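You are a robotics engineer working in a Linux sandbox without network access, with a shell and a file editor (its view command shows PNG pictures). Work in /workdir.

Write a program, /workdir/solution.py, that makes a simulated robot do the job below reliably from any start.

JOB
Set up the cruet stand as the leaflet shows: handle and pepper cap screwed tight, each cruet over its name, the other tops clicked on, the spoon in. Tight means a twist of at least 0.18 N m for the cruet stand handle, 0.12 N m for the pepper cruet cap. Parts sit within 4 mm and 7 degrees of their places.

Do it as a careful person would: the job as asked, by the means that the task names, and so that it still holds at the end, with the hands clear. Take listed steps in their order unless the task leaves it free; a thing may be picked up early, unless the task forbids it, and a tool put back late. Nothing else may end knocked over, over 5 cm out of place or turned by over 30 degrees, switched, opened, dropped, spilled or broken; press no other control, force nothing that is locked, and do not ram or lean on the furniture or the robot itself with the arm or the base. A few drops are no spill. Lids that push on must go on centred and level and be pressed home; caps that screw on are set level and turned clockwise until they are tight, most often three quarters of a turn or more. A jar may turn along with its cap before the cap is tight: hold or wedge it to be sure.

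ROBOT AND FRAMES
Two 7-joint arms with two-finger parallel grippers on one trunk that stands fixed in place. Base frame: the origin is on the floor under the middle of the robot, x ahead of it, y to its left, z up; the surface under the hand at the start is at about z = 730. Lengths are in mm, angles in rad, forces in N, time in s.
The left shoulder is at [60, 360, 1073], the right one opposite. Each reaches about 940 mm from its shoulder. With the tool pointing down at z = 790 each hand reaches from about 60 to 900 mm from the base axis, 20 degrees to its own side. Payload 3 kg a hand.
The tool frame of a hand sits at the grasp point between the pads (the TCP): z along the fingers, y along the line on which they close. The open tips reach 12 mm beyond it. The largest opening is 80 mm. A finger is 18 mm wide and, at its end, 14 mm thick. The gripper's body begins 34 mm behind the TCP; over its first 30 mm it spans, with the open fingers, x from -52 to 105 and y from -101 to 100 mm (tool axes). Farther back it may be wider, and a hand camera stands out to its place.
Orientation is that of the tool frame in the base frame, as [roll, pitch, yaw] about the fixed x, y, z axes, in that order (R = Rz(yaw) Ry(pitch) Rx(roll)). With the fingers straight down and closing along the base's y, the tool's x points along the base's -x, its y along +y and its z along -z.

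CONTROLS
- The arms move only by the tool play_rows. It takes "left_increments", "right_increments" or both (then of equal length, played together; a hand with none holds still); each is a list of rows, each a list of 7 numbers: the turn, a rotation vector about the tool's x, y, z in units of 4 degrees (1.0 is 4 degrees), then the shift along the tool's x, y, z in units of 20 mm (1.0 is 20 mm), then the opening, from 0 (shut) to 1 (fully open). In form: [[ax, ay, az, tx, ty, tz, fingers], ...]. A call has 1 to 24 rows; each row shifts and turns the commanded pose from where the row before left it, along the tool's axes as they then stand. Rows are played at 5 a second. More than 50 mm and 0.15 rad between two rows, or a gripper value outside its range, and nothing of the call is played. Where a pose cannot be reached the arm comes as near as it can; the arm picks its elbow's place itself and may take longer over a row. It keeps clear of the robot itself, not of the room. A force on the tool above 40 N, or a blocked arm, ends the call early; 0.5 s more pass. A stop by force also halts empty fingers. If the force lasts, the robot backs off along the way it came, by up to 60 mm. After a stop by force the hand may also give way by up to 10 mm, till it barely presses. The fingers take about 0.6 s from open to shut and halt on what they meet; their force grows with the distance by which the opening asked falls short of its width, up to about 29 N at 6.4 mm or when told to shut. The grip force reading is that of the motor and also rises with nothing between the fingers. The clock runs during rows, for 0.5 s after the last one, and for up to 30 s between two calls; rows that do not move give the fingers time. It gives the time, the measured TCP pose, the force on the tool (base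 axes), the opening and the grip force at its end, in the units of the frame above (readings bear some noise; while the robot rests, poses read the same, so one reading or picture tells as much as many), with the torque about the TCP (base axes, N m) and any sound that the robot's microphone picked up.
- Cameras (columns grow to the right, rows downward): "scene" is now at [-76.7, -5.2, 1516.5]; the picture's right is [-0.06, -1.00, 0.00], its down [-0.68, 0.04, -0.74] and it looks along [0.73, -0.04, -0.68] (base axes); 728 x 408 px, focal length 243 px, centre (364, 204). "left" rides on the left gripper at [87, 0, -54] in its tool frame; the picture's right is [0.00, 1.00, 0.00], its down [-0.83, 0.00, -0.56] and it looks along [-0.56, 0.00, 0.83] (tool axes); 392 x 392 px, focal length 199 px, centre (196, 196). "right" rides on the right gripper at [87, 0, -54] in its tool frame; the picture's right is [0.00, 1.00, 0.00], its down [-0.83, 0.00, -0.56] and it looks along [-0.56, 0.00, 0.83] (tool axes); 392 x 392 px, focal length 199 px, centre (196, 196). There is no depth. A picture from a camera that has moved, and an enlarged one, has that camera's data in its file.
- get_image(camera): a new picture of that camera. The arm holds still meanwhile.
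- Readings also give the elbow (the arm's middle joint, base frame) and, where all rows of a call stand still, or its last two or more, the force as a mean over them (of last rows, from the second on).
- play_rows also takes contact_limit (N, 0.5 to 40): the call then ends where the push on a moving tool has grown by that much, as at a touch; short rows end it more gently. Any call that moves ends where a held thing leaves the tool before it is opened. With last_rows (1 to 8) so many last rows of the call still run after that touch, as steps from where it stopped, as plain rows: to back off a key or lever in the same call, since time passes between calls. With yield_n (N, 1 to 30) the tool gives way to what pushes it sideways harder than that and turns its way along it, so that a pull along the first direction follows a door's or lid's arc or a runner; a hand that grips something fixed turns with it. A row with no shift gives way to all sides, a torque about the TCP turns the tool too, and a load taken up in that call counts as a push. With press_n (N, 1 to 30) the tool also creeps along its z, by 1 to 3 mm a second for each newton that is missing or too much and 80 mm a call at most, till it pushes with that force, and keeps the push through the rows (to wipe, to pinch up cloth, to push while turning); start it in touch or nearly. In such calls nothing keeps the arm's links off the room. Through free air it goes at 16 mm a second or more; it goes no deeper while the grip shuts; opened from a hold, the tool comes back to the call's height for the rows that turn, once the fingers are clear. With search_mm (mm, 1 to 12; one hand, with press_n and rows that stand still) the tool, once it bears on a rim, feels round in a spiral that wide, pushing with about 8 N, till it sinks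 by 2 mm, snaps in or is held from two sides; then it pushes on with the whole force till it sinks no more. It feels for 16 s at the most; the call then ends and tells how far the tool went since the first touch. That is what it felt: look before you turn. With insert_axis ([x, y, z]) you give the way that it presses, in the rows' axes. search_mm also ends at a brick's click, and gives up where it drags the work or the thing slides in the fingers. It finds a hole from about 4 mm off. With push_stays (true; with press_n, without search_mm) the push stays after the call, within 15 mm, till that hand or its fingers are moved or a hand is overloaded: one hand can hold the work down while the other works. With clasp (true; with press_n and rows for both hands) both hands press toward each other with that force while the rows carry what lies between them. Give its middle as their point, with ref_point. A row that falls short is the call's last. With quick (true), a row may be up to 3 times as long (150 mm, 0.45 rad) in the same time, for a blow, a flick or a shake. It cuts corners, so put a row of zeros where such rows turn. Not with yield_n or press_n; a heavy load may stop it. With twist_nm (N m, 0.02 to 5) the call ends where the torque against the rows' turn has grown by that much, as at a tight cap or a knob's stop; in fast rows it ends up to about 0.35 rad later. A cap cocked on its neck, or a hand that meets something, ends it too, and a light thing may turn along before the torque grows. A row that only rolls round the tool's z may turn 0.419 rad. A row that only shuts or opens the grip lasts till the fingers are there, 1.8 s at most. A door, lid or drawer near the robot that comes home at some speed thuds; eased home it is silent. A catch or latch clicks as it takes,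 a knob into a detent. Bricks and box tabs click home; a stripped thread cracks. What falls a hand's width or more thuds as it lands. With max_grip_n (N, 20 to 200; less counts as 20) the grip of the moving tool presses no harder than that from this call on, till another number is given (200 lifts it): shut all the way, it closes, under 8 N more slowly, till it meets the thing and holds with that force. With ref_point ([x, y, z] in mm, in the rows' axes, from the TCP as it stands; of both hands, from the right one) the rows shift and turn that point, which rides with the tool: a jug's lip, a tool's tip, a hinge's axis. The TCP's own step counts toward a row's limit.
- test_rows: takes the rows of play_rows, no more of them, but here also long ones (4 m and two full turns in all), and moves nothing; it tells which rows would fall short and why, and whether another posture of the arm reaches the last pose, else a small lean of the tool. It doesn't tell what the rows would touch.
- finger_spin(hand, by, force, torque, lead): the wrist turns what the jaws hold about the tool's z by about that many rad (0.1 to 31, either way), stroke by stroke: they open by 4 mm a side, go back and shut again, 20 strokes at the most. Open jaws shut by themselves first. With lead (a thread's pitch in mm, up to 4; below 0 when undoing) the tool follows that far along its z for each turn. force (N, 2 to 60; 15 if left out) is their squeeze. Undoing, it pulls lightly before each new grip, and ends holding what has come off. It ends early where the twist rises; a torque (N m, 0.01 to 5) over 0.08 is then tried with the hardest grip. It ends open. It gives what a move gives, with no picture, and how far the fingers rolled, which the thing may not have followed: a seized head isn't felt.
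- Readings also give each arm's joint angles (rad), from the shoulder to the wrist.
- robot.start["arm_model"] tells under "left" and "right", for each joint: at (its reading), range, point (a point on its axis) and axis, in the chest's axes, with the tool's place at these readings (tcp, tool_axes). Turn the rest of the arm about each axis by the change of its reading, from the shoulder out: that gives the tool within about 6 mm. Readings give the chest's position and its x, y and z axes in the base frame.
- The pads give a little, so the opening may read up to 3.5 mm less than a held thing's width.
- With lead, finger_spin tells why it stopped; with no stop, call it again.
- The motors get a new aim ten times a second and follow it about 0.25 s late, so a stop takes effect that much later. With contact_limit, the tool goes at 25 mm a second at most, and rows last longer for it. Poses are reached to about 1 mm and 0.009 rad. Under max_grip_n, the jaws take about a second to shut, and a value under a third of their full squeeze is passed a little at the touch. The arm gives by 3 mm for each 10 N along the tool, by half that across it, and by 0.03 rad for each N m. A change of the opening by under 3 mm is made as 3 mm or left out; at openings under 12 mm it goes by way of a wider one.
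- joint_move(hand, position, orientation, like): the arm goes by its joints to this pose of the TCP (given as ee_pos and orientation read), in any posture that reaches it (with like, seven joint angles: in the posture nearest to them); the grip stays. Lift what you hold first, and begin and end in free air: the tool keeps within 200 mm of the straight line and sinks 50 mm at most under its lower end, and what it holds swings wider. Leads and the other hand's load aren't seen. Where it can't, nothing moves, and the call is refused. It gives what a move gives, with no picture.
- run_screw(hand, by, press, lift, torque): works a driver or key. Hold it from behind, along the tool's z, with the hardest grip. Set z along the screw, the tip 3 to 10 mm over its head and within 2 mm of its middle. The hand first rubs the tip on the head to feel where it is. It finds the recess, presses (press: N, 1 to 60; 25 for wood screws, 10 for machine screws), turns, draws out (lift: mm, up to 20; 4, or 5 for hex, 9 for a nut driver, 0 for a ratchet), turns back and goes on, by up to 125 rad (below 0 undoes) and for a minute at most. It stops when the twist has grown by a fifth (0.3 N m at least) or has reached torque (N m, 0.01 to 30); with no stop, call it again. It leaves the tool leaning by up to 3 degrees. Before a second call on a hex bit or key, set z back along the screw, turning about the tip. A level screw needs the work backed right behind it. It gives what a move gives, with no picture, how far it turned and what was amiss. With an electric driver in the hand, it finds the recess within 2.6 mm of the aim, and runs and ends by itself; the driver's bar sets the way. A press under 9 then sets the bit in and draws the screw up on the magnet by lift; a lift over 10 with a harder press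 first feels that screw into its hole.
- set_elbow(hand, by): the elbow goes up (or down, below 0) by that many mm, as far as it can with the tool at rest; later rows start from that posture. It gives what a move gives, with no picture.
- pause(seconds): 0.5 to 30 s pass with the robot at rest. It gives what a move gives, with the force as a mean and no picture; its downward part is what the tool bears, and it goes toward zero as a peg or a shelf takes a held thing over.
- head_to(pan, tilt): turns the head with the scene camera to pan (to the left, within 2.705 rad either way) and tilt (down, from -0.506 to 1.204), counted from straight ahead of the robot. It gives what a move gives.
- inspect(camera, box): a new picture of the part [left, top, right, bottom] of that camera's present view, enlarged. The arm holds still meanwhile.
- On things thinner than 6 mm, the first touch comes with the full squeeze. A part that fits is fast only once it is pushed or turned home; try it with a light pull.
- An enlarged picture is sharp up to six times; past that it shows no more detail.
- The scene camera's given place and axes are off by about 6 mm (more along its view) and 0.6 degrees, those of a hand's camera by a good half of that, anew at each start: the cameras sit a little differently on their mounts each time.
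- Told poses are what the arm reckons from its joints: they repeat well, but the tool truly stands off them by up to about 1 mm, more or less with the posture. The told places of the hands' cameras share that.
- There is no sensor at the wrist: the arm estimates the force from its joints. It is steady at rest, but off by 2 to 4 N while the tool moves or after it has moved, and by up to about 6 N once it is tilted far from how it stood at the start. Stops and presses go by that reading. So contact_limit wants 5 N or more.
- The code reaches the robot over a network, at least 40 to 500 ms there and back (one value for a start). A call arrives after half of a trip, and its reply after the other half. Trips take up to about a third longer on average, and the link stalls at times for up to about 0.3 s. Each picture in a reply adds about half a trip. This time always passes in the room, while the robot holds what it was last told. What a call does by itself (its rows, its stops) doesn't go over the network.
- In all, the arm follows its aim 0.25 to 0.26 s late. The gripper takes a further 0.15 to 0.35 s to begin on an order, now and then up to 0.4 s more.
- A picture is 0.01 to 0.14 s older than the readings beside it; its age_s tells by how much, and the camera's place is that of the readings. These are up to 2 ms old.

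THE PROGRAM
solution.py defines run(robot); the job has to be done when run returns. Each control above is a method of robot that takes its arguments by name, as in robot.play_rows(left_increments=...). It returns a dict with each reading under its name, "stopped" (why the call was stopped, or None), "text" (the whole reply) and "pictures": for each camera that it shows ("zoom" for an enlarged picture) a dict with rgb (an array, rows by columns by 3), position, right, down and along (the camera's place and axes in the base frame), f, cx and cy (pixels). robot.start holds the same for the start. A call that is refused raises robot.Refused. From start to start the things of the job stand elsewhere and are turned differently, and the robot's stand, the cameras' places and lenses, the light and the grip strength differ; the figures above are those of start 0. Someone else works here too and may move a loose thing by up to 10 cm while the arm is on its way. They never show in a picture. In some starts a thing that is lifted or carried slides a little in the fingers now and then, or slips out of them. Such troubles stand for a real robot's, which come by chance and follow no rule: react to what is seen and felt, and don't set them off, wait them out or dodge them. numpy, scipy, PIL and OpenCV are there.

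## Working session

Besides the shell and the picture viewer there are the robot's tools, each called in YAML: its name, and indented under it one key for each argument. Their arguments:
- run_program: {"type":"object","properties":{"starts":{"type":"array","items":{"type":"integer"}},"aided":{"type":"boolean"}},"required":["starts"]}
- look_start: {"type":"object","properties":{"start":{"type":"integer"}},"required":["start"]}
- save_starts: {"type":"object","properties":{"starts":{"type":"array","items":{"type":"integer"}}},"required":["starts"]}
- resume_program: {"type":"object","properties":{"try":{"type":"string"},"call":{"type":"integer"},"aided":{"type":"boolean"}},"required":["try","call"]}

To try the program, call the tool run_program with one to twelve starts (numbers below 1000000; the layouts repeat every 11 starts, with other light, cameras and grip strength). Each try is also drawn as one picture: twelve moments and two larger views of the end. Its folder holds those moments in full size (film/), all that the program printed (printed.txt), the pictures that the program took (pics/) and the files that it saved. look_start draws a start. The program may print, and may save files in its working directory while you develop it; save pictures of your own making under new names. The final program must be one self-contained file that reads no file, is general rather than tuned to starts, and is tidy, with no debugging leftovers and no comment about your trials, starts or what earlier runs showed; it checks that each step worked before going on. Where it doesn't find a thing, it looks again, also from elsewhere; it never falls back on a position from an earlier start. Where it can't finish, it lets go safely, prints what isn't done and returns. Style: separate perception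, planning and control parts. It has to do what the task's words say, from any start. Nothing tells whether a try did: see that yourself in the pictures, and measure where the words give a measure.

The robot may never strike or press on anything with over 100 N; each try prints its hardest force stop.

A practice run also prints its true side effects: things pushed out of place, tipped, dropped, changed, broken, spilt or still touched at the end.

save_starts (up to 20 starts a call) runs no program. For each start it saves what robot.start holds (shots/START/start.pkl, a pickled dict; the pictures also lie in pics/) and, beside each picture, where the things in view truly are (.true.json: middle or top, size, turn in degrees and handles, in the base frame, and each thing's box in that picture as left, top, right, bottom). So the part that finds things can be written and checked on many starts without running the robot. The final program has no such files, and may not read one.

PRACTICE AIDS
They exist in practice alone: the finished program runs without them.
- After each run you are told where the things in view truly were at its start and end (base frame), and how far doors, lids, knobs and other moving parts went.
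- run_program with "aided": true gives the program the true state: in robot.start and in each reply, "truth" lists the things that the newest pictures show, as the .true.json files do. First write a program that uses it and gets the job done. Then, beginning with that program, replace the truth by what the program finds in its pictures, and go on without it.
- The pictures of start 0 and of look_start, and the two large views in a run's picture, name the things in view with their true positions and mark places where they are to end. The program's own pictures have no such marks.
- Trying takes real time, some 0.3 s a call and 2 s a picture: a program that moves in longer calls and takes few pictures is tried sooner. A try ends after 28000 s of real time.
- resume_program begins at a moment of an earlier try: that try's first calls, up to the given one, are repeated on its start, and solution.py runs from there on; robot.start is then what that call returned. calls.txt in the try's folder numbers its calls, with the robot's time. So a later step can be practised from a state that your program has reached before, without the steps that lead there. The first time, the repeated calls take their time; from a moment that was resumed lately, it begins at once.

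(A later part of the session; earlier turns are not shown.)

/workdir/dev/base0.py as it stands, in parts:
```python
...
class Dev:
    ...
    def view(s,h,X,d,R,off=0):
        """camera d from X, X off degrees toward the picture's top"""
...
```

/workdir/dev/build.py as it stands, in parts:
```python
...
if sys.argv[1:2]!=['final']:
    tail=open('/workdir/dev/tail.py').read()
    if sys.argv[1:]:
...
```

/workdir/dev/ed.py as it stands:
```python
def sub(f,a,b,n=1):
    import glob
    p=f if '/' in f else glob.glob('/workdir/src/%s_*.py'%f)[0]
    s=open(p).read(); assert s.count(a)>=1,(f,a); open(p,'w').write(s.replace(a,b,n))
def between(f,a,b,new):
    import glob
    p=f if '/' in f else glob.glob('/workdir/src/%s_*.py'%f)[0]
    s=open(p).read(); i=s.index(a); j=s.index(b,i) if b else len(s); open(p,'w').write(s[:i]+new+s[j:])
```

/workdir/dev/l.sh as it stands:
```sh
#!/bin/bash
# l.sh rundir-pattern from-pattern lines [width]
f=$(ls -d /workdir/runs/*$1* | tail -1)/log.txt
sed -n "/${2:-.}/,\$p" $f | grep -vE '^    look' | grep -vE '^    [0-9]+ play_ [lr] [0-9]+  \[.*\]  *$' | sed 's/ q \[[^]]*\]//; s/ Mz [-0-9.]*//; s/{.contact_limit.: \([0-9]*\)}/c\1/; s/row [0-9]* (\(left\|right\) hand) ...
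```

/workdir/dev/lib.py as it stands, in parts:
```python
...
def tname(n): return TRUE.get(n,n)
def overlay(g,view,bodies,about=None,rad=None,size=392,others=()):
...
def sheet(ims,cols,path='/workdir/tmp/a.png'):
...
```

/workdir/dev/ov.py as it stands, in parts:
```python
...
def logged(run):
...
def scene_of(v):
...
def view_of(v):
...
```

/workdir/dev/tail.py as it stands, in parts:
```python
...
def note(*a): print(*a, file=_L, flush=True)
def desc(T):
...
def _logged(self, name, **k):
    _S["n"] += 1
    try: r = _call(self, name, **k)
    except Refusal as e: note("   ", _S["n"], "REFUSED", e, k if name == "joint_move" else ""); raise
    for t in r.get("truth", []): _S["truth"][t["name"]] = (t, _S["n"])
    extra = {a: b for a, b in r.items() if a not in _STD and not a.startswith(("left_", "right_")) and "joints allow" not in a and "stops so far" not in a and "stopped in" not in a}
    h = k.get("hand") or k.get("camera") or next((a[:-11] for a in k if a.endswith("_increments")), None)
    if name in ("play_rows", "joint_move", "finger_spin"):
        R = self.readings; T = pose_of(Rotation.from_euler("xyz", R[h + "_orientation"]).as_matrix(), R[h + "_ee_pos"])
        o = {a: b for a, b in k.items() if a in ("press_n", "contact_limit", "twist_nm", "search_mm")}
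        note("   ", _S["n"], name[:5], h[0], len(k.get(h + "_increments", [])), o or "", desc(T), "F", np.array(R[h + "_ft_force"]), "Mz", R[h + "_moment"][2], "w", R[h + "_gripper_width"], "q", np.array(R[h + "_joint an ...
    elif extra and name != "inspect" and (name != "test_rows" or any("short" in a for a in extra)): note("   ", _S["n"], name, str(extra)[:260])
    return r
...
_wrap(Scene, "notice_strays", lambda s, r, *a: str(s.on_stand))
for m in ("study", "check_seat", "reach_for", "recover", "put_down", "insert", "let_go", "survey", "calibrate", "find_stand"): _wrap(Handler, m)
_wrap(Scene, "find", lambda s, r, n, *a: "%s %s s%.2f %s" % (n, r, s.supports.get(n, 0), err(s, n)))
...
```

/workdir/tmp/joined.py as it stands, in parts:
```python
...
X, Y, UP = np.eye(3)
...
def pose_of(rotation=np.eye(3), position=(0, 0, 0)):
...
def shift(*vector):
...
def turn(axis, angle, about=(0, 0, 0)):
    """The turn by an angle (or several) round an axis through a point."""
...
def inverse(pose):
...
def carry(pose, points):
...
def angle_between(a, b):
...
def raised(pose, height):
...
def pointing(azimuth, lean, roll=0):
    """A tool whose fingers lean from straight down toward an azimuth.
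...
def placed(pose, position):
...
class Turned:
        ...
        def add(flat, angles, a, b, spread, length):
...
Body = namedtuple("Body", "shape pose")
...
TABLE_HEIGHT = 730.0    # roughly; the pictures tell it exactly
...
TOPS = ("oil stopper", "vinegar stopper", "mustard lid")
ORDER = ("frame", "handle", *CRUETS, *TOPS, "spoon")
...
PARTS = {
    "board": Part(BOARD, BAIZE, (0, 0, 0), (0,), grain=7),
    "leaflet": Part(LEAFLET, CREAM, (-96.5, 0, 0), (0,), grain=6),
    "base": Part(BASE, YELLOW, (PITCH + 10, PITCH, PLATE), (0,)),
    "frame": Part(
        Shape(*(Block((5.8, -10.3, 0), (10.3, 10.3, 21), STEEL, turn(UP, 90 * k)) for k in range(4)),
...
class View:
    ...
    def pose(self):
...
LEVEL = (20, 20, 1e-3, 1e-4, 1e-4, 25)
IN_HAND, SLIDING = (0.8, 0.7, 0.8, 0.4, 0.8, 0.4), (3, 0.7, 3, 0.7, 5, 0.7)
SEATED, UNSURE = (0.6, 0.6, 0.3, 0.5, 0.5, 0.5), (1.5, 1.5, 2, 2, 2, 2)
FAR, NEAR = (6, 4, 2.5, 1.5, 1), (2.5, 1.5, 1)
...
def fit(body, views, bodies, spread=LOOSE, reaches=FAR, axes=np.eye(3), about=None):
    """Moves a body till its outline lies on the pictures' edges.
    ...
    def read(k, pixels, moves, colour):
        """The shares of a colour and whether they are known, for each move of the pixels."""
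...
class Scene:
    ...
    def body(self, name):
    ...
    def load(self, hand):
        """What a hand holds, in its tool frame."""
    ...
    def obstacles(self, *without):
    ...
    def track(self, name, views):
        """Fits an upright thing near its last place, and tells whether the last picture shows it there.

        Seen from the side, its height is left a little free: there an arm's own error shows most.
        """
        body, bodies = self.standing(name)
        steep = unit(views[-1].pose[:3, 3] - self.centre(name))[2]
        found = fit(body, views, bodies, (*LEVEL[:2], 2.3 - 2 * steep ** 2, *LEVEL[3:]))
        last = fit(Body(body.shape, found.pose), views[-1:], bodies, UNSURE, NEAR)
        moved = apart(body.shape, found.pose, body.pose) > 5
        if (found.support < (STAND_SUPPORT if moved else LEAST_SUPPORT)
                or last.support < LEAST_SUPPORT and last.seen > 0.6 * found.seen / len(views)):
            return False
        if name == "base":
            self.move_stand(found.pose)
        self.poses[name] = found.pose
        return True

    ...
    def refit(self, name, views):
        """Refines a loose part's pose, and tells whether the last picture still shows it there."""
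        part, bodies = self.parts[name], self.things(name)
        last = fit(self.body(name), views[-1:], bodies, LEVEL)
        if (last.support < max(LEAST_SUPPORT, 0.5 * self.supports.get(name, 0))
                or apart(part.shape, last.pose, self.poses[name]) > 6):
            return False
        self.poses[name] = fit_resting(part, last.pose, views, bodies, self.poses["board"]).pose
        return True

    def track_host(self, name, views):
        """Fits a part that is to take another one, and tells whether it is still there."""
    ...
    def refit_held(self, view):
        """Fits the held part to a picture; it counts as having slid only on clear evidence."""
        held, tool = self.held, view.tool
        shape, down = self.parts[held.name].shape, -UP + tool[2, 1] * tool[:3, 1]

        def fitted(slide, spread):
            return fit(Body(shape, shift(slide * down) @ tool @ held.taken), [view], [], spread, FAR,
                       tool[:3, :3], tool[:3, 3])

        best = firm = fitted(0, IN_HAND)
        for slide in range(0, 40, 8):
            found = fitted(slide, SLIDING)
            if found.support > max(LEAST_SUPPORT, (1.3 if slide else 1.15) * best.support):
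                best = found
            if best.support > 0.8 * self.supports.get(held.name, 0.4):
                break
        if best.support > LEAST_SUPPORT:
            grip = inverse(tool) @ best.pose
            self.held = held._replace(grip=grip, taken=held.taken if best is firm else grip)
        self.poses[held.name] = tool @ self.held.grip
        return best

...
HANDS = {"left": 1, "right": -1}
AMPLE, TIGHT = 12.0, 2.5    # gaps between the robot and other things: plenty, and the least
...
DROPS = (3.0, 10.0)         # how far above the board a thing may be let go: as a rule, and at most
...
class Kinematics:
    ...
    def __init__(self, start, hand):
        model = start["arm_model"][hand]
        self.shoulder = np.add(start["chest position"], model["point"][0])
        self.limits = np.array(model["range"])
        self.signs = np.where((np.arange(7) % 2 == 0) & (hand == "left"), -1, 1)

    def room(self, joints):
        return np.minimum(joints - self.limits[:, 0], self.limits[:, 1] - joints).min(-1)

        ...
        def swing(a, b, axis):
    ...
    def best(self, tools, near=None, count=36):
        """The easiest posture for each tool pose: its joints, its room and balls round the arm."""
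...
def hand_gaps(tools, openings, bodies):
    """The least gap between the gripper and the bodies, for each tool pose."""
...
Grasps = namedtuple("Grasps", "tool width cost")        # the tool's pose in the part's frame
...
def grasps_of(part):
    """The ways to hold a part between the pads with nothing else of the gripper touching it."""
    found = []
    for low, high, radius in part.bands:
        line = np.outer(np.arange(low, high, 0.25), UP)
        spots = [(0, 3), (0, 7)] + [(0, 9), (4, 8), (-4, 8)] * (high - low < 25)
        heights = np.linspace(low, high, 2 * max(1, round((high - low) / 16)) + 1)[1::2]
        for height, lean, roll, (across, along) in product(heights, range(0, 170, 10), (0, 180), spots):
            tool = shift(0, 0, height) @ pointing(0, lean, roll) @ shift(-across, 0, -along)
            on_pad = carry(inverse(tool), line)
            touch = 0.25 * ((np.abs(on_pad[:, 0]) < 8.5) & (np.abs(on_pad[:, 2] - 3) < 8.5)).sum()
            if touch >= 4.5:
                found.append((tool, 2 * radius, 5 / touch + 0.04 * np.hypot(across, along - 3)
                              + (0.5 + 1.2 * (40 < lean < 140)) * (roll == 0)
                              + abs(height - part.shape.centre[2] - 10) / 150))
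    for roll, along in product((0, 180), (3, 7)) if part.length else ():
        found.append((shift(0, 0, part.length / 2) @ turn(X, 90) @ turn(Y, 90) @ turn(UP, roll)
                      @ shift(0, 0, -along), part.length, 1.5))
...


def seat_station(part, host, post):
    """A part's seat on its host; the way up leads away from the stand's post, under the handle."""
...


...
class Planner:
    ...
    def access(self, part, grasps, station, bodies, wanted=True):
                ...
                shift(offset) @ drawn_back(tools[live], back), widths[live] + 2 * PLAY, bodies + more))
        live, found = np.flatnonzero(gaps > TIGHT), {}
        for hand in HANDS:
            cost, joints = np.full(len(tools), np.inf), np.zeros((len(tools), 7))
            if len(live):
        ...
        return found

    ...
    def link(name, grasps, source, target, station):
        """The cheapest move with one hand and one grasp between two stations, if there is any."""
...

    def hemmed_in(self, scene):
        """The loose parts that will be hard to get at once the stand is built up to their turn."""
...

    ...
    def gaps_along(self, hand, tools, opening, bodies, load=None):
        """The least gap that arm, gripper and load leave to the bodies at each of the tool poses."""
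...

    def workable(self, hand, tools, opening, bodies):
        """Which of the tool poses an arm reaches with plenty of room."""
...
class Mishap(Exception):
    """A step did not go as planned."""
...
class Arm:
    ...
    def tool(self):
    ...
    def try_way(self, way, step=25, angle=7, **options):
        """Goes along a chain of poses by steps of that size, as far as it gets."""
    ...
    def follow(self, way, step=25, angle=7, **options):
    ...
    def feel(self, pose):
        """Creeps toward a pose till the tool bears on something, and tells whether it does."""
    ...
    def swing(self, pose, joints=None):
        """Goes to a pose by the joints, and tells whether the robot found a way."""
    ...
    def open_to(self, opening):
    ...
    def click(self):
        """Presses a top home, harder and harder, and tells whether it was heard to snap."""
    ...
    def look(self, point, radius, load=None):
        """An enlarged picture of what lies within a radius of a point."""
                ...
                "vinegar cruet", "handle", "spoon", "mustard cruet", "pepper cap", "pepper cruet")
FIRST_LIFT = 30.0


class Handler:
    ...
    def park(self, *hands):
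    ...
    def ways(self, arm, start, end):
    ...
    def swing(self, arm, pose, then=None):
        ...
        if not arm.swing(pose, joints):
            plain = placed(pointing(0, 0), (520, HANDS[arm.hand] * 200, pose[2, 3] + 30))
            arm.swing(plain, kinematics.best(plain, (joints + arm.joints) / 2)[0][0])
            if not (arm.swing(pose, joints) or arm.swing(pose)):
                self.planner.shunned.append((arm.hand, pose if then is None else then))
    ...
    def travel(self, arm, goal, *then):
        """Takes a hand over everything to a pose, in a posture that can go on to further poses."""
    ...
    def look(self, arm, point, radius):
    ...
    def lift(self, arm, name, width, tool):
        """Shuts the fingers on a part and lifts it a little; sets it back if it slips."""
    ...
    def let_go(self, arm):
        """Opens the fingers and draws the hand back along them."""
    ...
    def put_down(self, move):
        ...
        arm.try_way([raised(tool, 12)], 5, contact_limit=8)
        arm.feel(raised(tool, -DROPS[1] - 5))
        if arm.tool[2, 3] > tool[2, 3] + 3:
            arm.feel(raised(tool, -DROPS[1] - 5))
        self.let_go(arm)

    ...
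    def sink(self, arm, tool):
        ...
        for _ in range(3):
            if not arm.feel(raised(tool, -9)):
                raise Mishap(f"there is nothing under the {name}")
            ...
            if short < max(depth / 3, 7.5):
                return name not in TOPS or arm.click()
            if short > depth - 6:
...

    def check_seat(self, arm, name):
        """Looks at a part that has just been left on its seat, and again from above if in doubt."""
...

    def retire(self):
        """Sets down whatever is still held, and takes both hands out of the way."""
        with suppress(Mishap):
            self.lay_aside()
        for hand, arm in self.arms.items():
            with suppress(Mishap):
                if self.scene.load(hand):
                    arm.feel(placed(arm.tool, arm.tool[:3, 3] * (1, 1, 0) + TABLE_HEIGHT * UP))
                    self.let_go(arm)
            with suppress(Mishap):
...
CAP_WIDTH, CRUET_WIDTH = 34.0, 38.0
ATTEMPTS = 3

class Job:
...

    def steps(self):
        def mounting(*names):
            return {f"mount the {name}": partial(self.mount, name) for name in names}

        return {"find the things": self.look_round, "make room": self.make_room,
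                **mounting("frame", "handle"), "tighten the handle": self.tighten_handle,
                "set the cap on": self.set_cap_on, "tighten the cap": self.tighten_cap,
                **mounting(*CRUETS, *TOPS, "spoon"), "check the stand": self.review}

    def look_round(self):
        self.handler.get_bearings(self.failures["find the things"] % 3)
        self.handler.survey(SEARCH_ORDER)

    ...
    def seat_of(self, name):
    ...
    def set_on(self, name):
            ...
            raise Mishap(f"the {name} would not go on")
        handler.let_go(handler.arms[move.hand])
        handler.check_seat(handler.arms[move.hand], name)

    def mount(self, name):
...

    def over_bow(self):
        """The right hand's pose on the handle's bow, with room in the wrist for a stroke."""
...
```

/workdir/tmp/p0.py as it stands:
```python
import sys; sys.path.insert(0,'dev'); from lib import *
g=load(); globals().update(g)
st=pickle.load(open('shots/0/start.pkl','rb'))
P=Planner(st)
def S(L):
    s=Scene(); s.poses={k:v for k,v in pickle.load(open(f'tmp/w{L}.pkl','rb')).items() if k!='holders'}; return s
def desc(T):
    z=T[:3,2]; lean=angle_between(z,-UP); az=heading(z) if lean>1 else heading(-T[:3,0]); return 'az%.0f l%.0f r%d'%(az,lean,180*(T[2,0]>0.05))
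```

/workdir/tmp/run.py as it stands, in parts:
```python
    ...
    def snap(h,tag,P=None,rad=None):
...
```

```bash
cd /workdir && grep -n "heard" runs/035*/log.txt runs/032*/log.txt | sed 's/ q \[[^]]*\]//; s/runs.0//' | cut -c1-210; dev/l.sh start114 "===== mount the oil stopper" 200 160 | grep -E "press|c6|=====" | head -24; grep -A12 "insert mustard lid" runs/032*/log.txt | tail -1 >/dev/null;  dev/l.sh 032 "===== mount the mustard lid" 200 160 | grep -E "press|c6|=====" | head
```

```text
35_start112/log.txt:604:    709 play_ l 5  [542.1  67.3 855.4] az-54 l52 r180 F [ 2.  -2.   3.3] Mz -0.14 w 30.8  {'heard': 'thud, thud'}
35_start114/log.txt:797:    888 play_ l 8 {'press_n': 24} [777.4  75.5 861.3] az-107 l61 r180 F [-6.2 -2.3 23.6] Mz 0.3 w 21.4  {'heard': 'snap'}
35_start114/log.txt:856:    941 play_ l 8 {'press_n': 24} [711.4   6.7 858.6] az44 l65 r180 F [-3.8 -0.5 23.6] Mz 0.22 w 19.4  {'heard': 'snap'}
35_start114/log.txt:995:    1075 play_ r 4  [688.7  93.2 860.3] az-1 l91 r180 F [-2.2  3.7 22. ] Mz 0.5 w 37.1  {'heard': 'snap'}
32_start0/log.txt:200:    915 play_ l 8 {'press_n': 26} [772.7 -11.7 856.2] az-92 l51 r180 F [-1.9  0.8  9.9] Mz -0.14 w 21.6  {'heard': 'snap'}
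32_start0/log.txt:259:    971 play_ l 8 {'press_n': 26} [704.1 -78.7 852.9] az12 l101 r180 F [-5.5  2.8 25.4] Mz -0.09 w 20.0  {'heard': 'snap'}
32_start0/log.txt:315:    1023 play_ r 8 {'press_n': 18} [713.  -16.2 830.5] az-30 l50 r180 F [-1.3 -1.  17.7] Mz 0.05 w 37.6  {'heard': 'snap'}
===== mount the oil stopper () call 844 [1424s]
    886 play_ l 14 c6 [776.3  75.6 863. ] az-107 l60 r180 F [-1.8 -3.   1.5] w 21.4 touch 
    887 play_ l 8 {'press_n': 14} [776.8  75.5 862.5] az-106 l60 r180 F [-2.9 -3.  13.9] w 21.4  
    888 play_ l 8 {'press_n': 24} [777.4  75.5 861.3] az-107 l61 r180 F [-6.2 -2.3 23.6] w 21.4  {'heard': 'snap'}
    889 play_ l 8 {'press_n': 1} [775.9  75.7 861.7] az-107 l60 r180 F [-2.3 -2.5  0.5] w 21.4  
===== mount the vinegar stopper () call 896 [1507s]
    936 play_ l 14 c6 [708.5   7.1 870. ] az44 l64 r180 F [ 0.6 -3.4  0.8] w 19.4 touch 
    939 play_ l 14 c6 [710.6   7.2 860.4] az44 l65 r180 F [ 0.4 -2.6  1.8] w 19.4 touch 
    940 play_ l 8 {'press_n': 14} [710.7   7.2 859.4] az44 l65 r180 F [-0.5 -2.3 13.5] w 19.4  
    941 play_ l 8 {'press_n': 24} [711.4   6.7 858.6] az44 l65 r180 F [-3.8 -0.5 23.6] w 19.4  {'heard': 'snap'}
    942 play_ l 8 {'press_n': 1} [710.9   7.1 858.9] az44 l64 r180 F [ 0.2 -2.3  0.9] w 19.4  
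===== mount the mustard lid () call 949 [1599s]
    991 play_ r 10 c6 [714.2  72.4 833.8] az-31 l50 r180 F [-1.1  1.  -0.9] w 36.4 touch 
    992 play_ r 8 {'press_n': 14} [714.3  72.7 833.2] az-32 l50 r180 F [-2.7 -0.3 13.8] w 36.7  
    993 play_ r 8 {'press_n': 24} [714.4  72.9 832.7] az-32 l50 r180 F [-4.6 -2.2 23.6] w 36.7  
    994 play_ r 8 {'press_n': 30} [714.6  72.9 832.5] az-32 l50 r180 F [-5.3 -3.8 29.8] w 36.7  
    995 play_ r 8 {'press_n': 30} [714.7  72.9 832.5] az-32 l50 r180 F [-4.9 -3.4 29.7] w 36.7  
    996 play_ r 8 {'press_n': 1} [714.1  72.3 833.2] az-32 l50 r180 F [-0.9  1.6  1.5] w 36.7  
    999 play_ r 11 c6 [715.8  72.  833.9] az-31 l50 r180 F [-0.4  0.  -0.3] w 36.4 touch 
    1000 play_ r 8 {'press_n': 14} [716.1  72.  832.7] az-32 l50 r180 F [-2.9 -2.2 13.8] w 36.7  
    1001 play_ r 8 {'press_n': 24} [716.1  72.2 831.9] az-32 l50 r180 F [-5.9 -5.3 22.4] w 36.7  
    1002 play_ r 8 {'press_n': 30} [716.1  72.2 831.3] az-32 l50 r180 F [-6.5 -5.1 28.9] w 36.7  
    1003 play_ r 8 {'press_n': 30} [716.1  72.3 831. ] az-32 l51 r180 F [-7.  -5.1 28.9] w 37.1  
    1004 play_ r 8 {'press_n': 1} [716.2  72.1 831.2] az-32 l50 r180 F [-1.4  0.   1.9] w 37.1  
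===== mount the mustard lid () call 979 [746s]
    1021 play_ r 8 c6 [712.9 -16.7 833.7] az-31 l50 r180 F [ 0.4 -0.5  1.7] w 37.2 stopped in the force on the tool changed by as much as was asked; the command
    1022 play_ r 8 {'press_n': 10} [712.7 -16.4 832.6] az-31 l50 r180 F [ 0.6 -2.1  8. ] w 37.2  
    1023 play_ r 8 {'press_n': 18} [713.  -16.2 830.5] az-30 l50 r180 F [-1.3 -1.  17.7] w 37.6  {'heard': 'snap'}
    1024 play_ r 8 {'press_n': 26} [712.9 -15.8 828.4] az-30 l51 r180 F [-2.8 -3.1 24.7] w 37.6  
    1025 play_ r 8 {'press_n': 1} [712.5 -17.  828.7] az-31 l50 r180 F [0.7 0.4 0.7] w 37.6  
===== mount the spoon () call 1032 [834s]
    1074 play_ r 24 c6 [708.2 -17.1 845.4] az-15 l91 r180 F [ 0.7  2.  -0.2] w 12.4 stopped in the force on the tool changed by as much as was asked; the comman
===== check the stand () call 1081 [910s]
```

```bash
cd /workdir && export OMP_NUM_THREADS=1 OPENBLAS_NUM_THREADS=1 && sed -n '/^    1025 /,$p' runs/*start114/log.txt | grep -E "^    look" | tr '\n' ' ' | cut -c1-400; echo; sed -n '/^    1056 /,$p' runs/*start114/log.txt | sed 's/ q \[[^]]*\]//' | grep -v "^    look" | cut -c1-170 | sed -n '5,22p'; sed -n '/^    98[0-9] /,$p' runs/*start114/log.txt | grep -E "^    look" | head -4
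```

```text
    look 1029 pic 178     look 1033 pic 179     look 1035 pic 180     look 1039 pic 181     look 1047 pic 182     look 1051 pic 183     look 1057 pic 184     look 1060 pic 185     look 1067 pic 186     look 1074 pic 187     look 1081 pic 188     look 1085 pic 189     look 1087 pic 190     look 1091 pic 191     look 1099 pic 192     look 1103 pic 193     look 1112 pic 194     look 1115 pic 195     

    look 983 pic 175
    look 986 pic 176
    look 989 pic 177
    look 1029 pic 178
```

```bash
cd /workdir && export OMP_NUM_THREADS=1 OPENBLAS_NUM_THREADS=1 && S=440 C=4 python dev/ov.py 114 989,1029,1035,1039,1047,1067,1074,1081; grep -E "^    10(6[0-9]|7[0-9]) " runs/*start114/log.txt | sed 's/ q \[[^]]*\]//' | cut -c1-170
```

```text
    1061 play_ r 9 {'contact_limit': 8} [ 776.5 -243.3  777.4] az89 l0 r0 F [ 0.   0.6 -1.2] Mz 0.21 w 47.9  
    1062 play_ r 2 {'contact_limit': 8} [ 775.6 -242.9  770.1] az90 l0 r0 F [-0.4  2.1 -1. ] Mz 0.16 w 47.9  
    1063 play_ r 3  [ 775.5 -242.9  769.9] az90 l0 r0 F [-0.6  2.2 -1.1] Mz 0.17 w 37.1  
    1065 play_ r 4  [ 775.6 -242.8  800.2] az90 l0 r0 F [-0.4 -0.3 -1.9] Mz -0.13 w 37.1  
    1068 play_ r 17  [ 571.6 -243.4 1099.2] az90 l0 r0 F [ 0.5  1.1 -1.3] Mz 0.01 w 37.1  
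    1069 joint r 0  [ 569.8   30.  1099.7] az-1 l90 r180 F [ 0.9  2.4 -3.3] Mz 0.47 w 36.7  
    1072 play_ r 13  [687.3  93.7 879.6] az-1 l90 r180 F [-1.5  1.8 -3.1] Mz 0.6 w 36.7  
    1075 play_ r 4  [688.7  93.2 860.3] az-1 l91 r180 F [-2.2  3.7 22. ] Mz 0.5 w 37.1  {'heard': 'snap'}
    1077 play_ r 18 {'contact_limit': 10} [688.2  90.3 935.2] az-0 l90 r180 F [-1.   2.3 -4. ] Mz 0.43 w 37.1  
    1079 play_ r 11  [ 653.1  119.3 1007.3] az0 l32 r180 F [-0.4  1.5 -3.2] Mz 0.05 w 37.1  
```

View /workdir/tmp/a.png

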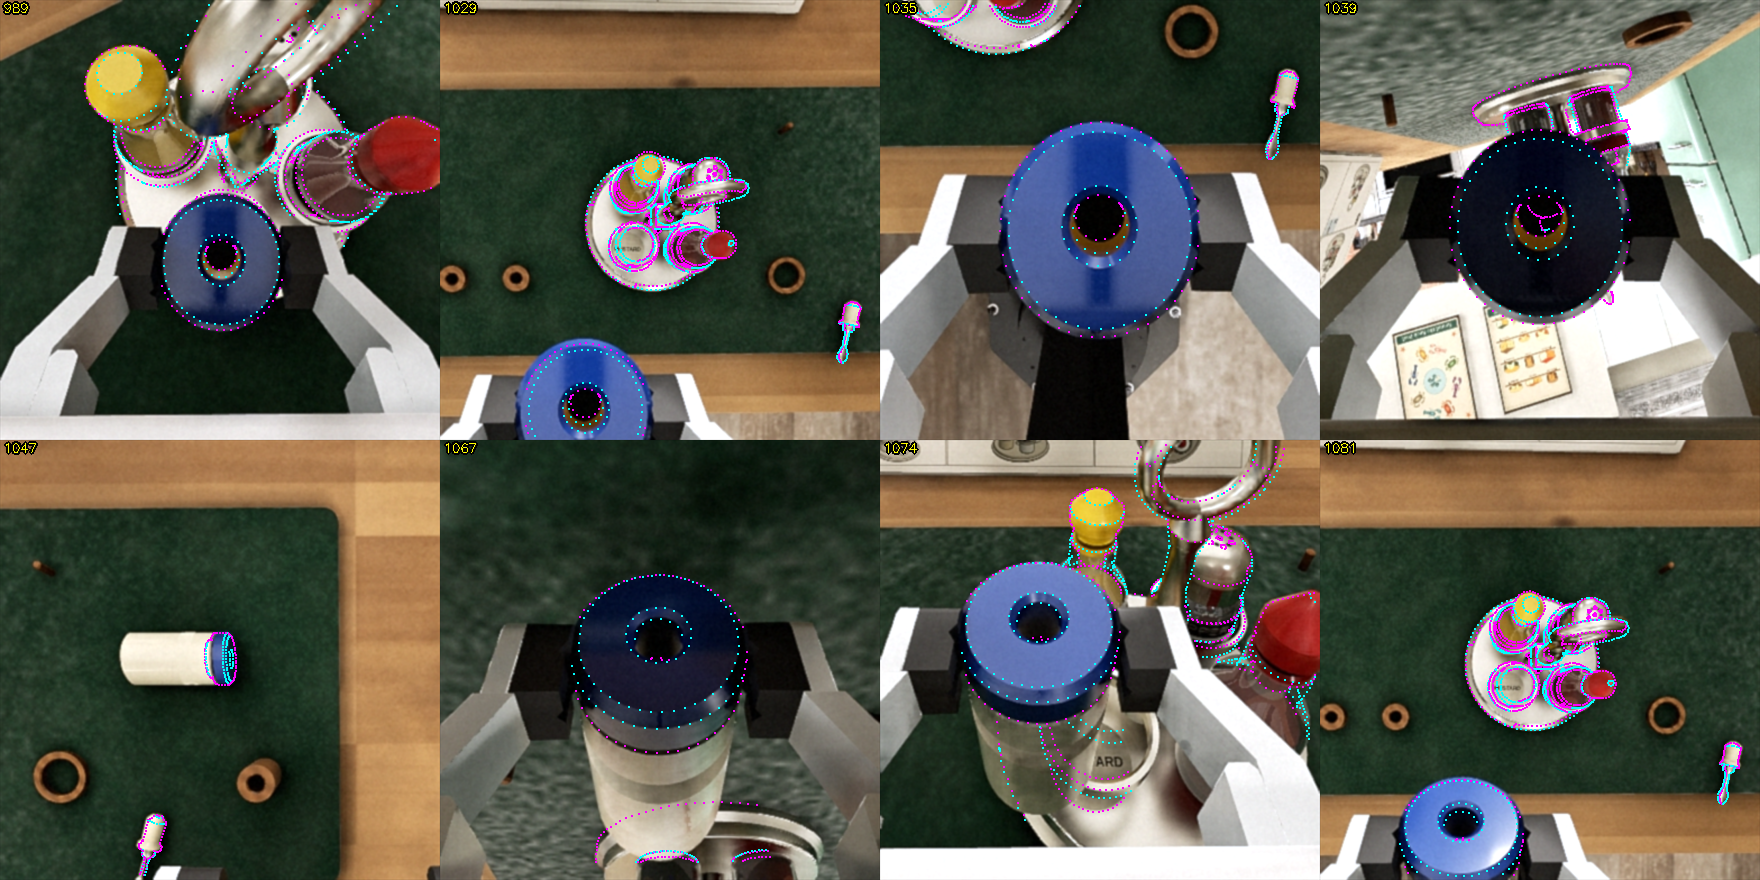

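```bash
cd /workdir && export OMP_NUM_THREADS=1 OPENBLAS_NUM_THREADS=1 && cat > tmp/t18.py <<'EOF'
import sys; sys.argv=['x']; exec(open('dev/ov.py').read())
Lg=logged('113'); ks=[k for k in sorted(Lg) if 656<k<672]; print(ks); n='oil cruet'
g0=scene_of(Lg[ks[0]]).held; ims=[]
for k in ks:
    v=view_of(Lg[k]); sh=PARTS[n].shape; tool=v.tool
    r=[]
    for sl in (0,4,8,12,16):
        for sp in (IN_HAND,SLIDING):
            f=fit(Body(sh,shift(0,0,-sl)@tool@g0.grip),[v],[],sp,FAR,tool[:3,:3],tool[:3,3]); r.append('%.2f(%.0f)'%(f.support,(tool@g0.grip)[2,3]-f.pose[2,3]))
    print(k,*r)
    ims.append(overlay(g,v,[Body(sh,tool@g0.grip)],about=carry(tool@g0.grip,(0,0,60)),rad=35,size=440))
sheet(ims,4)
EOF
python tmp/t18.py; grep -h "SLID" runs/035*/log.txt runs/03[0-2]*/log.txt | cut -c1-130
```

```text
[660, 664, 667, 670]
660 0.60(-0) 0.63(3) 0.62(4) 0.63(5) 0.62(8) 0.66(9) 0.68(12) 0.68(12) 0.66(16) 0.68(14)
664 0.40(0) 0.47(3) 0.46(4) 0.51(6) 0.51(8) 0.56(9) 0.59(12) 0.59(12) 0.57(16) 0.59(15)
667 0.34(0) 0.40(2) 0.39(4) 0.42(6) 0.45(8) 0.49(10) 0.53(12) 0.52(13) 0.49(16) 0.52(15)
670 0.41(0) 0.48(3) 0.49(4) 0.51(6) 0.50(8) 0.54(9) 0.57(12) 0.57(12) 0.50(16) 0.54(15)
   refit_held handle SLID s0.53 seen 136 err [ 0.  -0.1  0.6] t88/92 y-13/-14@0 in tool [33.9 -0.1 32.8] lean -56.3
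   refit_held handle SLID s0.24 seen 86 err [-1.4  0.1 -1. ] t0/1 y125/119@0 in tool [32.9 -0.9 29.5] lean -59.8
   refit_held oil cruet SLID s0.47 seen 108 err [ 0.7 -1.7 -1.6] t1/1 y-48/121@0 in tool [-58.7  -0.5  62.1] lean 48.5
   refit_held oil cruet SLID s0.53 seen 115 err [  1.5  -1.4 -11.1] t0/2 y-48/121@0 in tool [-65.5  -1.6  68. ] lean 48.5
   refit_held oil cruet SLID s0.57 seen 115 err [ 0.9 -1.2 -9. ] t3/1 y-3/-154@0 in tool [-62.1  -0.7  67.8] lean 47.2
   refit_held oil cruet SLID s0.49 seen 113 err [ 0.6 -1.6 -1.4] t2/0 y87/-65@0 in tool [-57.6  -1.3  63.3] lean 47.7
   refit_held oil cruet SLID s0.48 seen 115 err [ 1.1 -1.4 -4.8] t0/2 y87/-65@0 in tool [-60.3  -1.7  64.9] lean 47.9
   refit_held pepper cruet SLID s0.46 seen 253 err [-0.7  2.3 -0.4] t88/91 y-180/-180@0 in tool [-38.5  -0.3  22.7] lean 67.5
   refit_held pepper cap SLID s0.54 seen 71 err [-0.6  0.2  0.1] t5/0 y-105/-165@0 in tool [ 1.  -0.4 16.3] lean 4.4
   refit_held oil cruet SLID s0.45 seen 342 err [-0.9  0.5 -1.4] t83/83 y87/95@0 in tool [-7.9  0.6  3.9] lean 113.2
   refit_held vinegar stopper SLID s0.70 seen 76 err [ 0.8  1.4 -0.3] t5/0 y134/-126@0 in tool [-24.1  -0.1  20.8] lean 64.7
   refit_held mustard lid SLID s0.75 seen 210 err [ 0.7  0.8 -0.4] t18/17 y-47/103@0 in tool [-2.4 -0.4  8.1] lean 49.7
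   refit_held vinegar cruet SLID s0.57 seen 93 err [ 1.6 -0.4 -5. ] t3/1 y-2/-79@0 in tool [-64.   -0.5  61.6] lean 46.5
```

View /workdir/tmp/a.png

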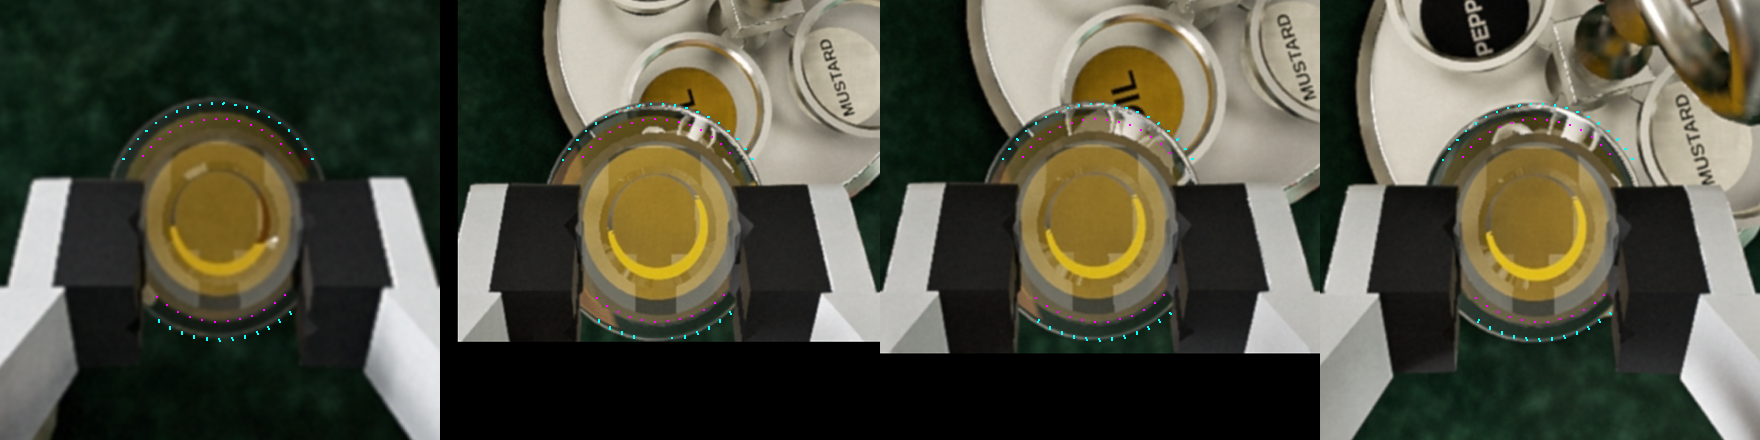

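```bash
cd /workdir && export OMP_NUM_THREADS=1 OPENBLAS_NUM_THREADS=1 && cat > tmp/t19.py <<'EOF'
# true drift of held parts in the tool frame
import sys; A=sys.argv[1:]; sys.argv=['x']; exec(open('dev/ov.py').read())
for d in sorted(glob.glob('runs/*/views.pkl')):
    if A and not any(a in d for a in A): continue
    V=pickle.load(open(d,'rb')); first=None; out=[]
    for v in V:
        h=v['held']
        if not h or h[1]!=v['hand']: first=None; continue
        t=v['truth'].get(tname(h[0]))
        if not t: continue
        c=carry(inverse(v['tool']),np.array(t['centre'],float))
        if first is None or first[0]!=h[0]:
            G=h[-1] if len(h)==5 else h[2]; first=(h[0],carry(G,PARTS[h[0]].shape.centre)); out.append([h[0]])
        out[-1].append(np.linalg.norm(c-first[1]))
    print(d[5:18],' | '.join('%s %s'%(''.join(w[0] for w in o[0].split()),' '.join('%.0f'%x for x in o[1:])) for o in out if max(o[1:])>2.6))
EOF
python tmp/t19.py; grep -h "left the tool" runs/*/log.txt | wc -l;  grep -c "left the tool" runs/*/log.txt | grep -v ":0"
```

```text
024_start0/vi 
025_start0/vi 
026_start0/vi 
027_start0/vi 
028_start0/vi 
029_start0/vi 
030_start0/vi pc 2 3 | pc 2 2 2 2 2 1 2 2 11 10 10
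031_start0/vi pc 4 2 2
032_start0/vi s 2 3 2 3
033_start0/vi os 1 1 2 1 20 19 19 20 | os 15 15 15 15 16 16 15 15 16 15 16 15
035_start111/ pc 3 3 | pc 1 1 4 4
035_start112/ h 2 4 4 4 | pc 1 1 6 5
035_start113/ pc 1 1 4 4 | oc 2 2 2 2 2 2 3 2 | oc 2 2 2 2 4 3
035_start114/ pc 1 2 5 4 | oc 6 4 | oc 4 3 3 3 | vs 2 3 3 3 | ml 1 2 2 1 11 11 11 11 | ml 1 0 3
2
runs/031_start0/log.txt:1
runs/035_start114/log.txt:1
```

```bash
cd /workdir && export OMP_NUM_THREADS=1 OPENBLAS_NUM_THREADS=1 && cat > tmp/e.py <<'EOF'
exec(open('dev/ed.py').read())
# refit
sub('c','''        last = fit(self.body(name), views[-1:], bodies, LEVEL)
''','''        last = max((fit(self.body(name), views[-1:], bodies, *how)
                    for how in ((UNSURE, NEAR), (LEVEL, FAR))), key=merit)
''')
sub('c','''        best = firm = fitted(0, IN_HAND)
        for slide in range(0, 40, 8):
''','''        best = firm = fitted(0, IN_HAND)
        sight = carry(tool @ held.taken, shape.centre) - view.pose[:3, 3]
        for slide in range(0, 40, 8) if angle_between(sight, down) > 25 else [0]:
''')
# forward kinematics
sub('d','''        model = start["arm_model"][hand]
        self.shoulder = np.add(start["chest position"], model["point"][0])
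''','''        model = self.model = start["arm_model"][hand]
        self.chest = shift(start["chest position"])
        self.shoulder = carry(self.chest, model["point"][0])
''')
sub('d','''    def room(self, joints):''','''    def tool_at(self, joints):
        model, pose = self.model, self.chest
        for axis, change, point in zip(model["axis"], joints - model["at"], model["point"]):
            pose = pose @ turn(axis, np.degrees(change), point)
        return pose @ pose_of(np.transpose(model["tool_axes"]), model["tcp"])

    def room(self, joints):''')
between('f','''            plain = placed(pointing(0, 0), (520''','''            if not (arm.swing(pose, joints) or''','''            for stop, posture in self.planner.stops(arm.hand, arm.joints, joints, self.scene):
                arm.swing(stop, posture)
''')
sub('d','''    def workable(self, hand''','''    def stops(self, hand, start, end, scene):
        """High and free tool poses, with their joints, on the way from one posture to another."""
        for joints in np.linspace(start, end, 8)[1:-1]:
            tool = self.arms[hand].tool_at(joints)
            tool = raised(tool, max(TABLE_HEIGHT + 330 - tool[2, 3], 0))
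            if self.gaps_along(hand, tool[None], 80, scene.obstacles(), scene.load(hand))[0] > 9:
                yield tool, joints

    def workable(self, hand''')
# shut fingers at a station
sub('d','''        live, found = np.flatnonzero(gaps > TIGHT), {}
''','''        live, found = np.flatnonzero(gaps > TIGHT), {}
        live = live[hand_gaps(tools[live], widths[live] - 2, bodies) > 1]
''')
sub('d','''        spots = [(0, 3), (0, 7)] + [(0, 9), (4, 8), (-4, 8)] * (high - low < 25)
''','''        spots = [(0, 3), (0, 7)] + [(0, 9), (4, 8), (-4, 8)] * (high - low < 25)
        spots += [(0, 10), (6.5, 10), (-6.5, 10), (7, 5), (-7, 5)] * (high - low < 12)
''')
sub('d','''def seat_station(''','''def presses_of(part):
    """The ways to push on a part's top with the shut fingers: by their ends, edge or side."""
    leans, top = np.array([0, 20, 35, 50, 70, 90]), shift(0, 0, part.shape.points[:, 2].max())
    tools = [top @ pointing(0, lean, 180) @ shift(9 * (lean > 0), 0, -4 if lean == 90 else -12)
             for lean in leans]
    return Grasps(np.array(tools), np.full(len(leans), 2.0), 3.0 * (leans % 90 > 0))


def seat_station(''')
sub('d','''    def hemmed_in(''','''    def pressing(self, name, scene, station):
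        """The move that pushes a seated top home with the shut fingers."""
        presses = presses_of(scene.parts[name])
        access = self.access(scene.parts[name], presses, station, scene.obstacles(name))
        return self.link(name, presses, access, access, station)

    def hemmed_in(''')
# handling
sub('f','''        arm.feel(raised(tool, -DROPS[1] - 5))
        if arm.tool[2, 3] > tool[2, 3] + 3:
            arm.feel(raised(tool, -DROPS[1] - 5))
''','''        arm.feel(raised(tool, -DROPS[1] - OVERRUN))
        if arm.tool[2, 3] > tool[2, 3] + 3:
            arm.feel(raised(tool, -DROPS[1] - OVERRUN))
''')
sub('f','raised(tool, -9)','raised(tool, -OVERRUN)')
sub('f','FIRST_LIFT = 30.0','FIRST_LIFT = 30.0\nOVERRUN = 20.0      # how much deeper than expected a hand feels for the touch')
sub('f','return name not in TOPS or arm.click()','return True')
sub('f','''    def check_seat(''','''    def press_home(self, move):
        """Pushes on a seated top with the shut fingers, and tells whether it was heard to snap."""
        scene, arm, tool = self.scene, self.arm(move.hand), move.target
        entry, hover, above = (shift(offset) for offset in move.station.lift[1:4])
        arm.open_to(0)
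        self.travel(arm, above @ tool, hover @ tool, entry @ tool, tool)
        views = [self.look(arm, scene.centre(move.name), 75)]
        arm.follow([hover @ tool], 10)
        views.append(self.look(arm, scene.centre(move.name), 75))
        if not scene.track_host(move.name, views):
            raise Mishap("the stand is no longer where it was")
        tool = shift((scene.poses[move.name] - move.station.pose)[:3, 3]) @ tool
        arm.follow([entry @ tool], 5, contact_limit=8)
        arm.link.sounds = ""
        snapped = arm.feel(raised(tool, -8)) and arm.click()
        arm.follow([entry @ tool, hover @ tool, above @ tool], 8)
        return snapped

    def check_seat(''')
between('f','''                if self.scene.load(hand):
                    arm.feel(placed(''','''            with suppress(Mishap):
                self.park(hand)''','''                if self.scene.load(hand):
                    self.lower_anywhere(arm)
''')
sub('f','''    def retire(self):''','''    def lower_anywhere(self, arm):
        """Lowers the held part, just as it hangs, onto the nearest free part of the board."""
        scene, part = self.scene, self.scene.parts[self.scene.held.name]
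        centre = carry(arm.tool @ scene.held.grip, part.shape.centre)
        spots = self.planner.spots(part, scene.poses["board"], scene.obstacles(),
                                   lambda places: -np.linalg.norm(places - centre, axis=1) / 3)
        for spot in islice(spots, 1):
            tool = shift(carry(spot.pose, part.shape.centre) - centre) @ arm.tool
            arm.try_way(next(self.ways(arm, arm.tool, raised(tool, 60)), [arm.tool]), contact_limit=10)
        arm.feel(placed(arm.tool, arm.tool[:3, 3] * (1, 1, 0) + TABLE_HEIGHT * UP))
        self.let_go(arm)

    def retire(self):''')
# job
sub('g','''        handler.let_go(handler.arms[move.hand])
        handler.check_seat(handler.arms[move.hand], name)
''','''        arm = handler.arms[move.hand]
        if name in TOPS and arm.click():
            self.done.add(f"click the {name} on")
        handler.let_go(arm)
        handler.check_seat(arm, name)
''')
sub('g','''    def over_bow(self):''','''    def click_on(self, name):
        """For a top that did not snap while it was held."""
        move = self.planner.pressing(name, self.scene, *self.seat_of(name))
        if not (move and self.handler.press_home(move)):
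            raise Mishap(f"the {name} was not heard to snap")

    def over_bow(self):''')
between('g','''    def steps(self):''','''    def look_round(''','''    def steps(self):
        steps = {"find the things": self.look_round, "make room": self.make_room}
        for name in ORDER:
            steps[f"mount the {name}"] = partial(self.mount, name)
            if name == "handle":
                steps.update({"tighten the handle": self.tighten_handle,
                              "set the cap on": self.set_cap_on, "tighten the cap": self.tighten_cap})
            if name in TOPS:
                steps[f"click the {name} on"] = partial(self.click_on, name)
        return {**steps, "check the stand": self.review}

''')
sub('g','ATTEMPTS = 3','ATTEMPTS = 4')
t=open('dev/tail.py').read()
t=t.replace('''note("   ", _S["n"], "REFUSED", e, k if name == "joint_move" else ""); raise''','''note("   ", _S["n"], "REFUSED", e, np.array(k["position"]) if name == "joint_move" else "", np.array(k.get("like", []))); _S["n"] -= 1; raise''')
t=t.replace('"insert", "let_go"','"insert", "press_home", "let_go"')
open('dev/tail.py','w').write(t)
EOF
python tmp/e.py; cat >> tmp/p1.py <<'EOF'
        if n in TOPS:
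            m=P.pressing(n,s,stn); print('      press',m and (m.hand,desc(m.target)))
EOF
python - <<'EOF'
exec(open('tmp/p0.py').read())
for h in HANDS:
    K=P.arms[h]; T=placed(pointing(-40,50,180),(600,100,900)); q=K.best(T)[0][0]; print(np.abs(K.tool_at(q)-T).max(1))
EOF
(python tmp/p1.py 4 1 2 3 5 > tmp/o1.txt 2>&1 &  python tmp/p1.py 0 6 7 8 9 10 > tmp/o2.txt 2>&1; wait); sleep 20; grep -hE "layout|NO PLAN|lid|stopper|press|Error" tmp/o1.txt tmp/o2.txt | cut -c1-110
```

```text
[0.13 0.07 0.06 0.  ]
[0.03 0.   0.04 0.  ]
layout 4
   oil stopper l h33 az114 l22 r0 -> az-105 l60 r180  [8. 8.] 3s
      press ('left', 'az-75 l90 r180')
   vinegar stopper l h27 az-46 l21 r0 -> az45 l70 r180  [5. 6.] 3s
      press ('left', 'az15 l90 r180')
   mustard lid r h21 az45 l50 r180 -> az-45 l50 r180  [6. 4.] 6s
      press ('left', 'az0 l90 r180')
layout 1
   hemmed vinegar stopper stays
   oil stopper l h24 az-1 l4 r0 -> az-89 l90 r180  [11.  7.] 4s
      press ('left', 'az-74 l90 r180')
   vinegar stopper NO PLAN 3s
      press ('left', 'az16 l90 r180')
   mustard lid r h-0 az43 l59 r180 -> az-0 l20 r0 SPOT [814. -52.] t90 [7. 6.] 16s
   mustard lid r h16 az56 l18 r180 -> az-14 l100 r180  [4. 5.] 3s
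      press ('left', 'az-59 l90 r180')
layout 2
   oil stopper l h31 az53 l12 r0 -> az-105 l70 r180  [10.  8.] 3s
      press ('left', 'az-75 l90 r180')
   vinegar stopper l h22 az-106 l9 r0 -> az-32 l17 r0 SPOT [615.  33.] t91 [3. 4.] 9s
   vinegar stopper r h26 az90 l11 r0 -> az90 l80 r180  [8. 6.] 3s
      press ('left', 'az15 l90 r180')
   mustard lid r h11 az3 l36 r180 -> az-90 l20 r180 SPOT [ 755. -101.] t90 [ 5. 12.] 8s
   mustard lid r h19 az90 l20 r0 -> az-30 l70 r180  [12.  4.] 6s
      press ('right', 'az0 l90 r180')
layout 3
   oil stopper l h33 az-84 l22 r0 -> az-105 l60 r180  [8. 8.] 4s
      press ('left', 'az-75 l90 r180')
   vinegar stopper l h22 az-121 l1 r0 -> az4 l15 r180 SPOT [636. -19.] t91 [6. 7.] 9s
   vinegar stopper r h26 az90 l11 r0 -> az-15 l80 r180  [8. 6.] 3s
      press ('left', 'az15 l90 r180')
   mustard lid r h21 az121 l50 r180 -> az-45 l50 r180  [9. 4.] 3s
      press ('left', 'az-90 l90 r180')
layout 5
   oil stopper r h26 az70 l18 r180 -> az-90 l18 r180 SPOT [ 742. -109.] t82 [ 9. 12.] 3s
   oil stopper r h29 az90 l2 r0 -> az90 l2 r0 SPOT [ 631. -102.] t82 [11. 12.] 10s
   oil stopper l h26 az-90 l18 r180 -> az-74 l100 r180  [9. 3.] 4s
      press ('left', 'az-74 l90 r180')
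   vinegar stopper l h26 az-95 l11 r0 -> az61 l80 r180  [8. 6.] 4s
      press ('left', 'az16 l90 r180')
   mustard lid r h21 az90 l50 r180 -> az-29 l50 r180  [6. 4.] 6s
      press ('left', 'az-89 l90 r180')
layout 0
   oil stopper l h30 az-146 l32 r0 -> az-91 l50 r180  [8. 7.] 3s
      press ('left', 'az-76 l90 r180')
   vinegar stopper l h27 az-99 l21 r0 -> az44 l70 r180  [7. 6.] 4s
      press ('right', 'az-1 l90 r180')
   mustard lid r h21 az-45 l50 r180 -> az-31 l50 r180  [8. 4.] 2s
      press ('left', 'az-91 l90 r180')
layout 6
   oil stopper l h30 az34 l32 r0 -> az-90 l50 r180  [8. 7.] 4s
      press ('left', 'az-75 l90 r180')
   vinegar stopper l h26 az-68 l11 r0 -> az45 l80 r180  [8. 6.] 4s
      press ('left', 'az15 l90 r180')
   mustard lid l h21 az-30 l50 r180 -> az-15 l50 r180  [8. 4.] 4s
      press ('left', 'az-45 l90 r180')
layout 7
   vinegar stopper l h22 az-9 l30 r180 -> az90 l1 r0 SPOT [ 635. -129.] t91 [3. 5.] 2s
   oil stopper l h33 az29 l22 r0 -> az-105 l60 r180  [8. 8.] 3s
      press ('left', 'az-75 l90 r180')
   vinegar stopper r h24 az90 l1 r0 -> az-15 l90 r180  [10.  6.] 4s
      press ('left', 'az15 l90 r180')
   mustard lid r h21 az-60 l50 r180 -> az-15 l50 r180  [6. 4.] 4s
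      press ('left', 'az-0 l90 r180')
layout 8
   vinegar stopper l h22 az-88 l1 r0 -> az179 l45 r180 SPOT [636. 241.] t91 [6. 4.] 2s
   oil stopper l h31 az-135 l12 r0 -> az-105 l70 r180  [10.  8.] 3s
      press ('left', 'az-75 l90 r180')
   vinegar stopper l h26 az90 l11 r0 -> az45 l80 r180  [8. 6.] 4s
      press ('left', 'az15 l90 r180')
   mustard lid l h21 az-15 l50 r180 -> az-15 l50 r180  [8. 4.] 4s
      press ('left', 'az-90 l90 r180')
layout 9
   hemmed mustard lid stays
   oil stopper l h30 az-52 l32 r0 -> az-89 l50 r180  [8. 7.] 4s
      press ('left', 'az-74 l90 r180')
   vinegar stopper l h24 az-95 l1 r0 -> az1 l90 r180  [10.  6.] 4s
      press ('left', 'az31 l90 r180')
   mustard lid r h20 az-83 l3 r0 -> az-60 l0 r0 SPOT [635.   3.] t0 [ 4. 12.] 14s
   mustard lid l h21 az0 l50 r180 -> az-14 l50 r180  [8. 4.] 5s
      press ('right', 'az1 l90 r180')
layout 10
   vinegar stopper l h-1 az1 l1 r0 -> az90 l1 r0 SPOT [684. 332.] t91 [6. 8.] 3s
   oil stopper l h30 az36 l32 r0 -> az-90 l50 r180  [8. 7.] 3s
      press ('left', 'az-75 l90 r180')
   vinegar stopper l h24 az90 l1 r0 -> az0 l90 r180  [10.  6.] 3s
      press ('right', 'az45 l90 r180')
   mustard lid r h9 az-9 l30 r180 -> az-66 l33 r180 SPOT [635.  72.] t90 [ 7. 11.] 9s
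   mustard lid l h19 az-90 l20 r0 -> az-60 l70 r180  [12.  4.] 5s
      press ('left', 'az-60 l90 r180')
```

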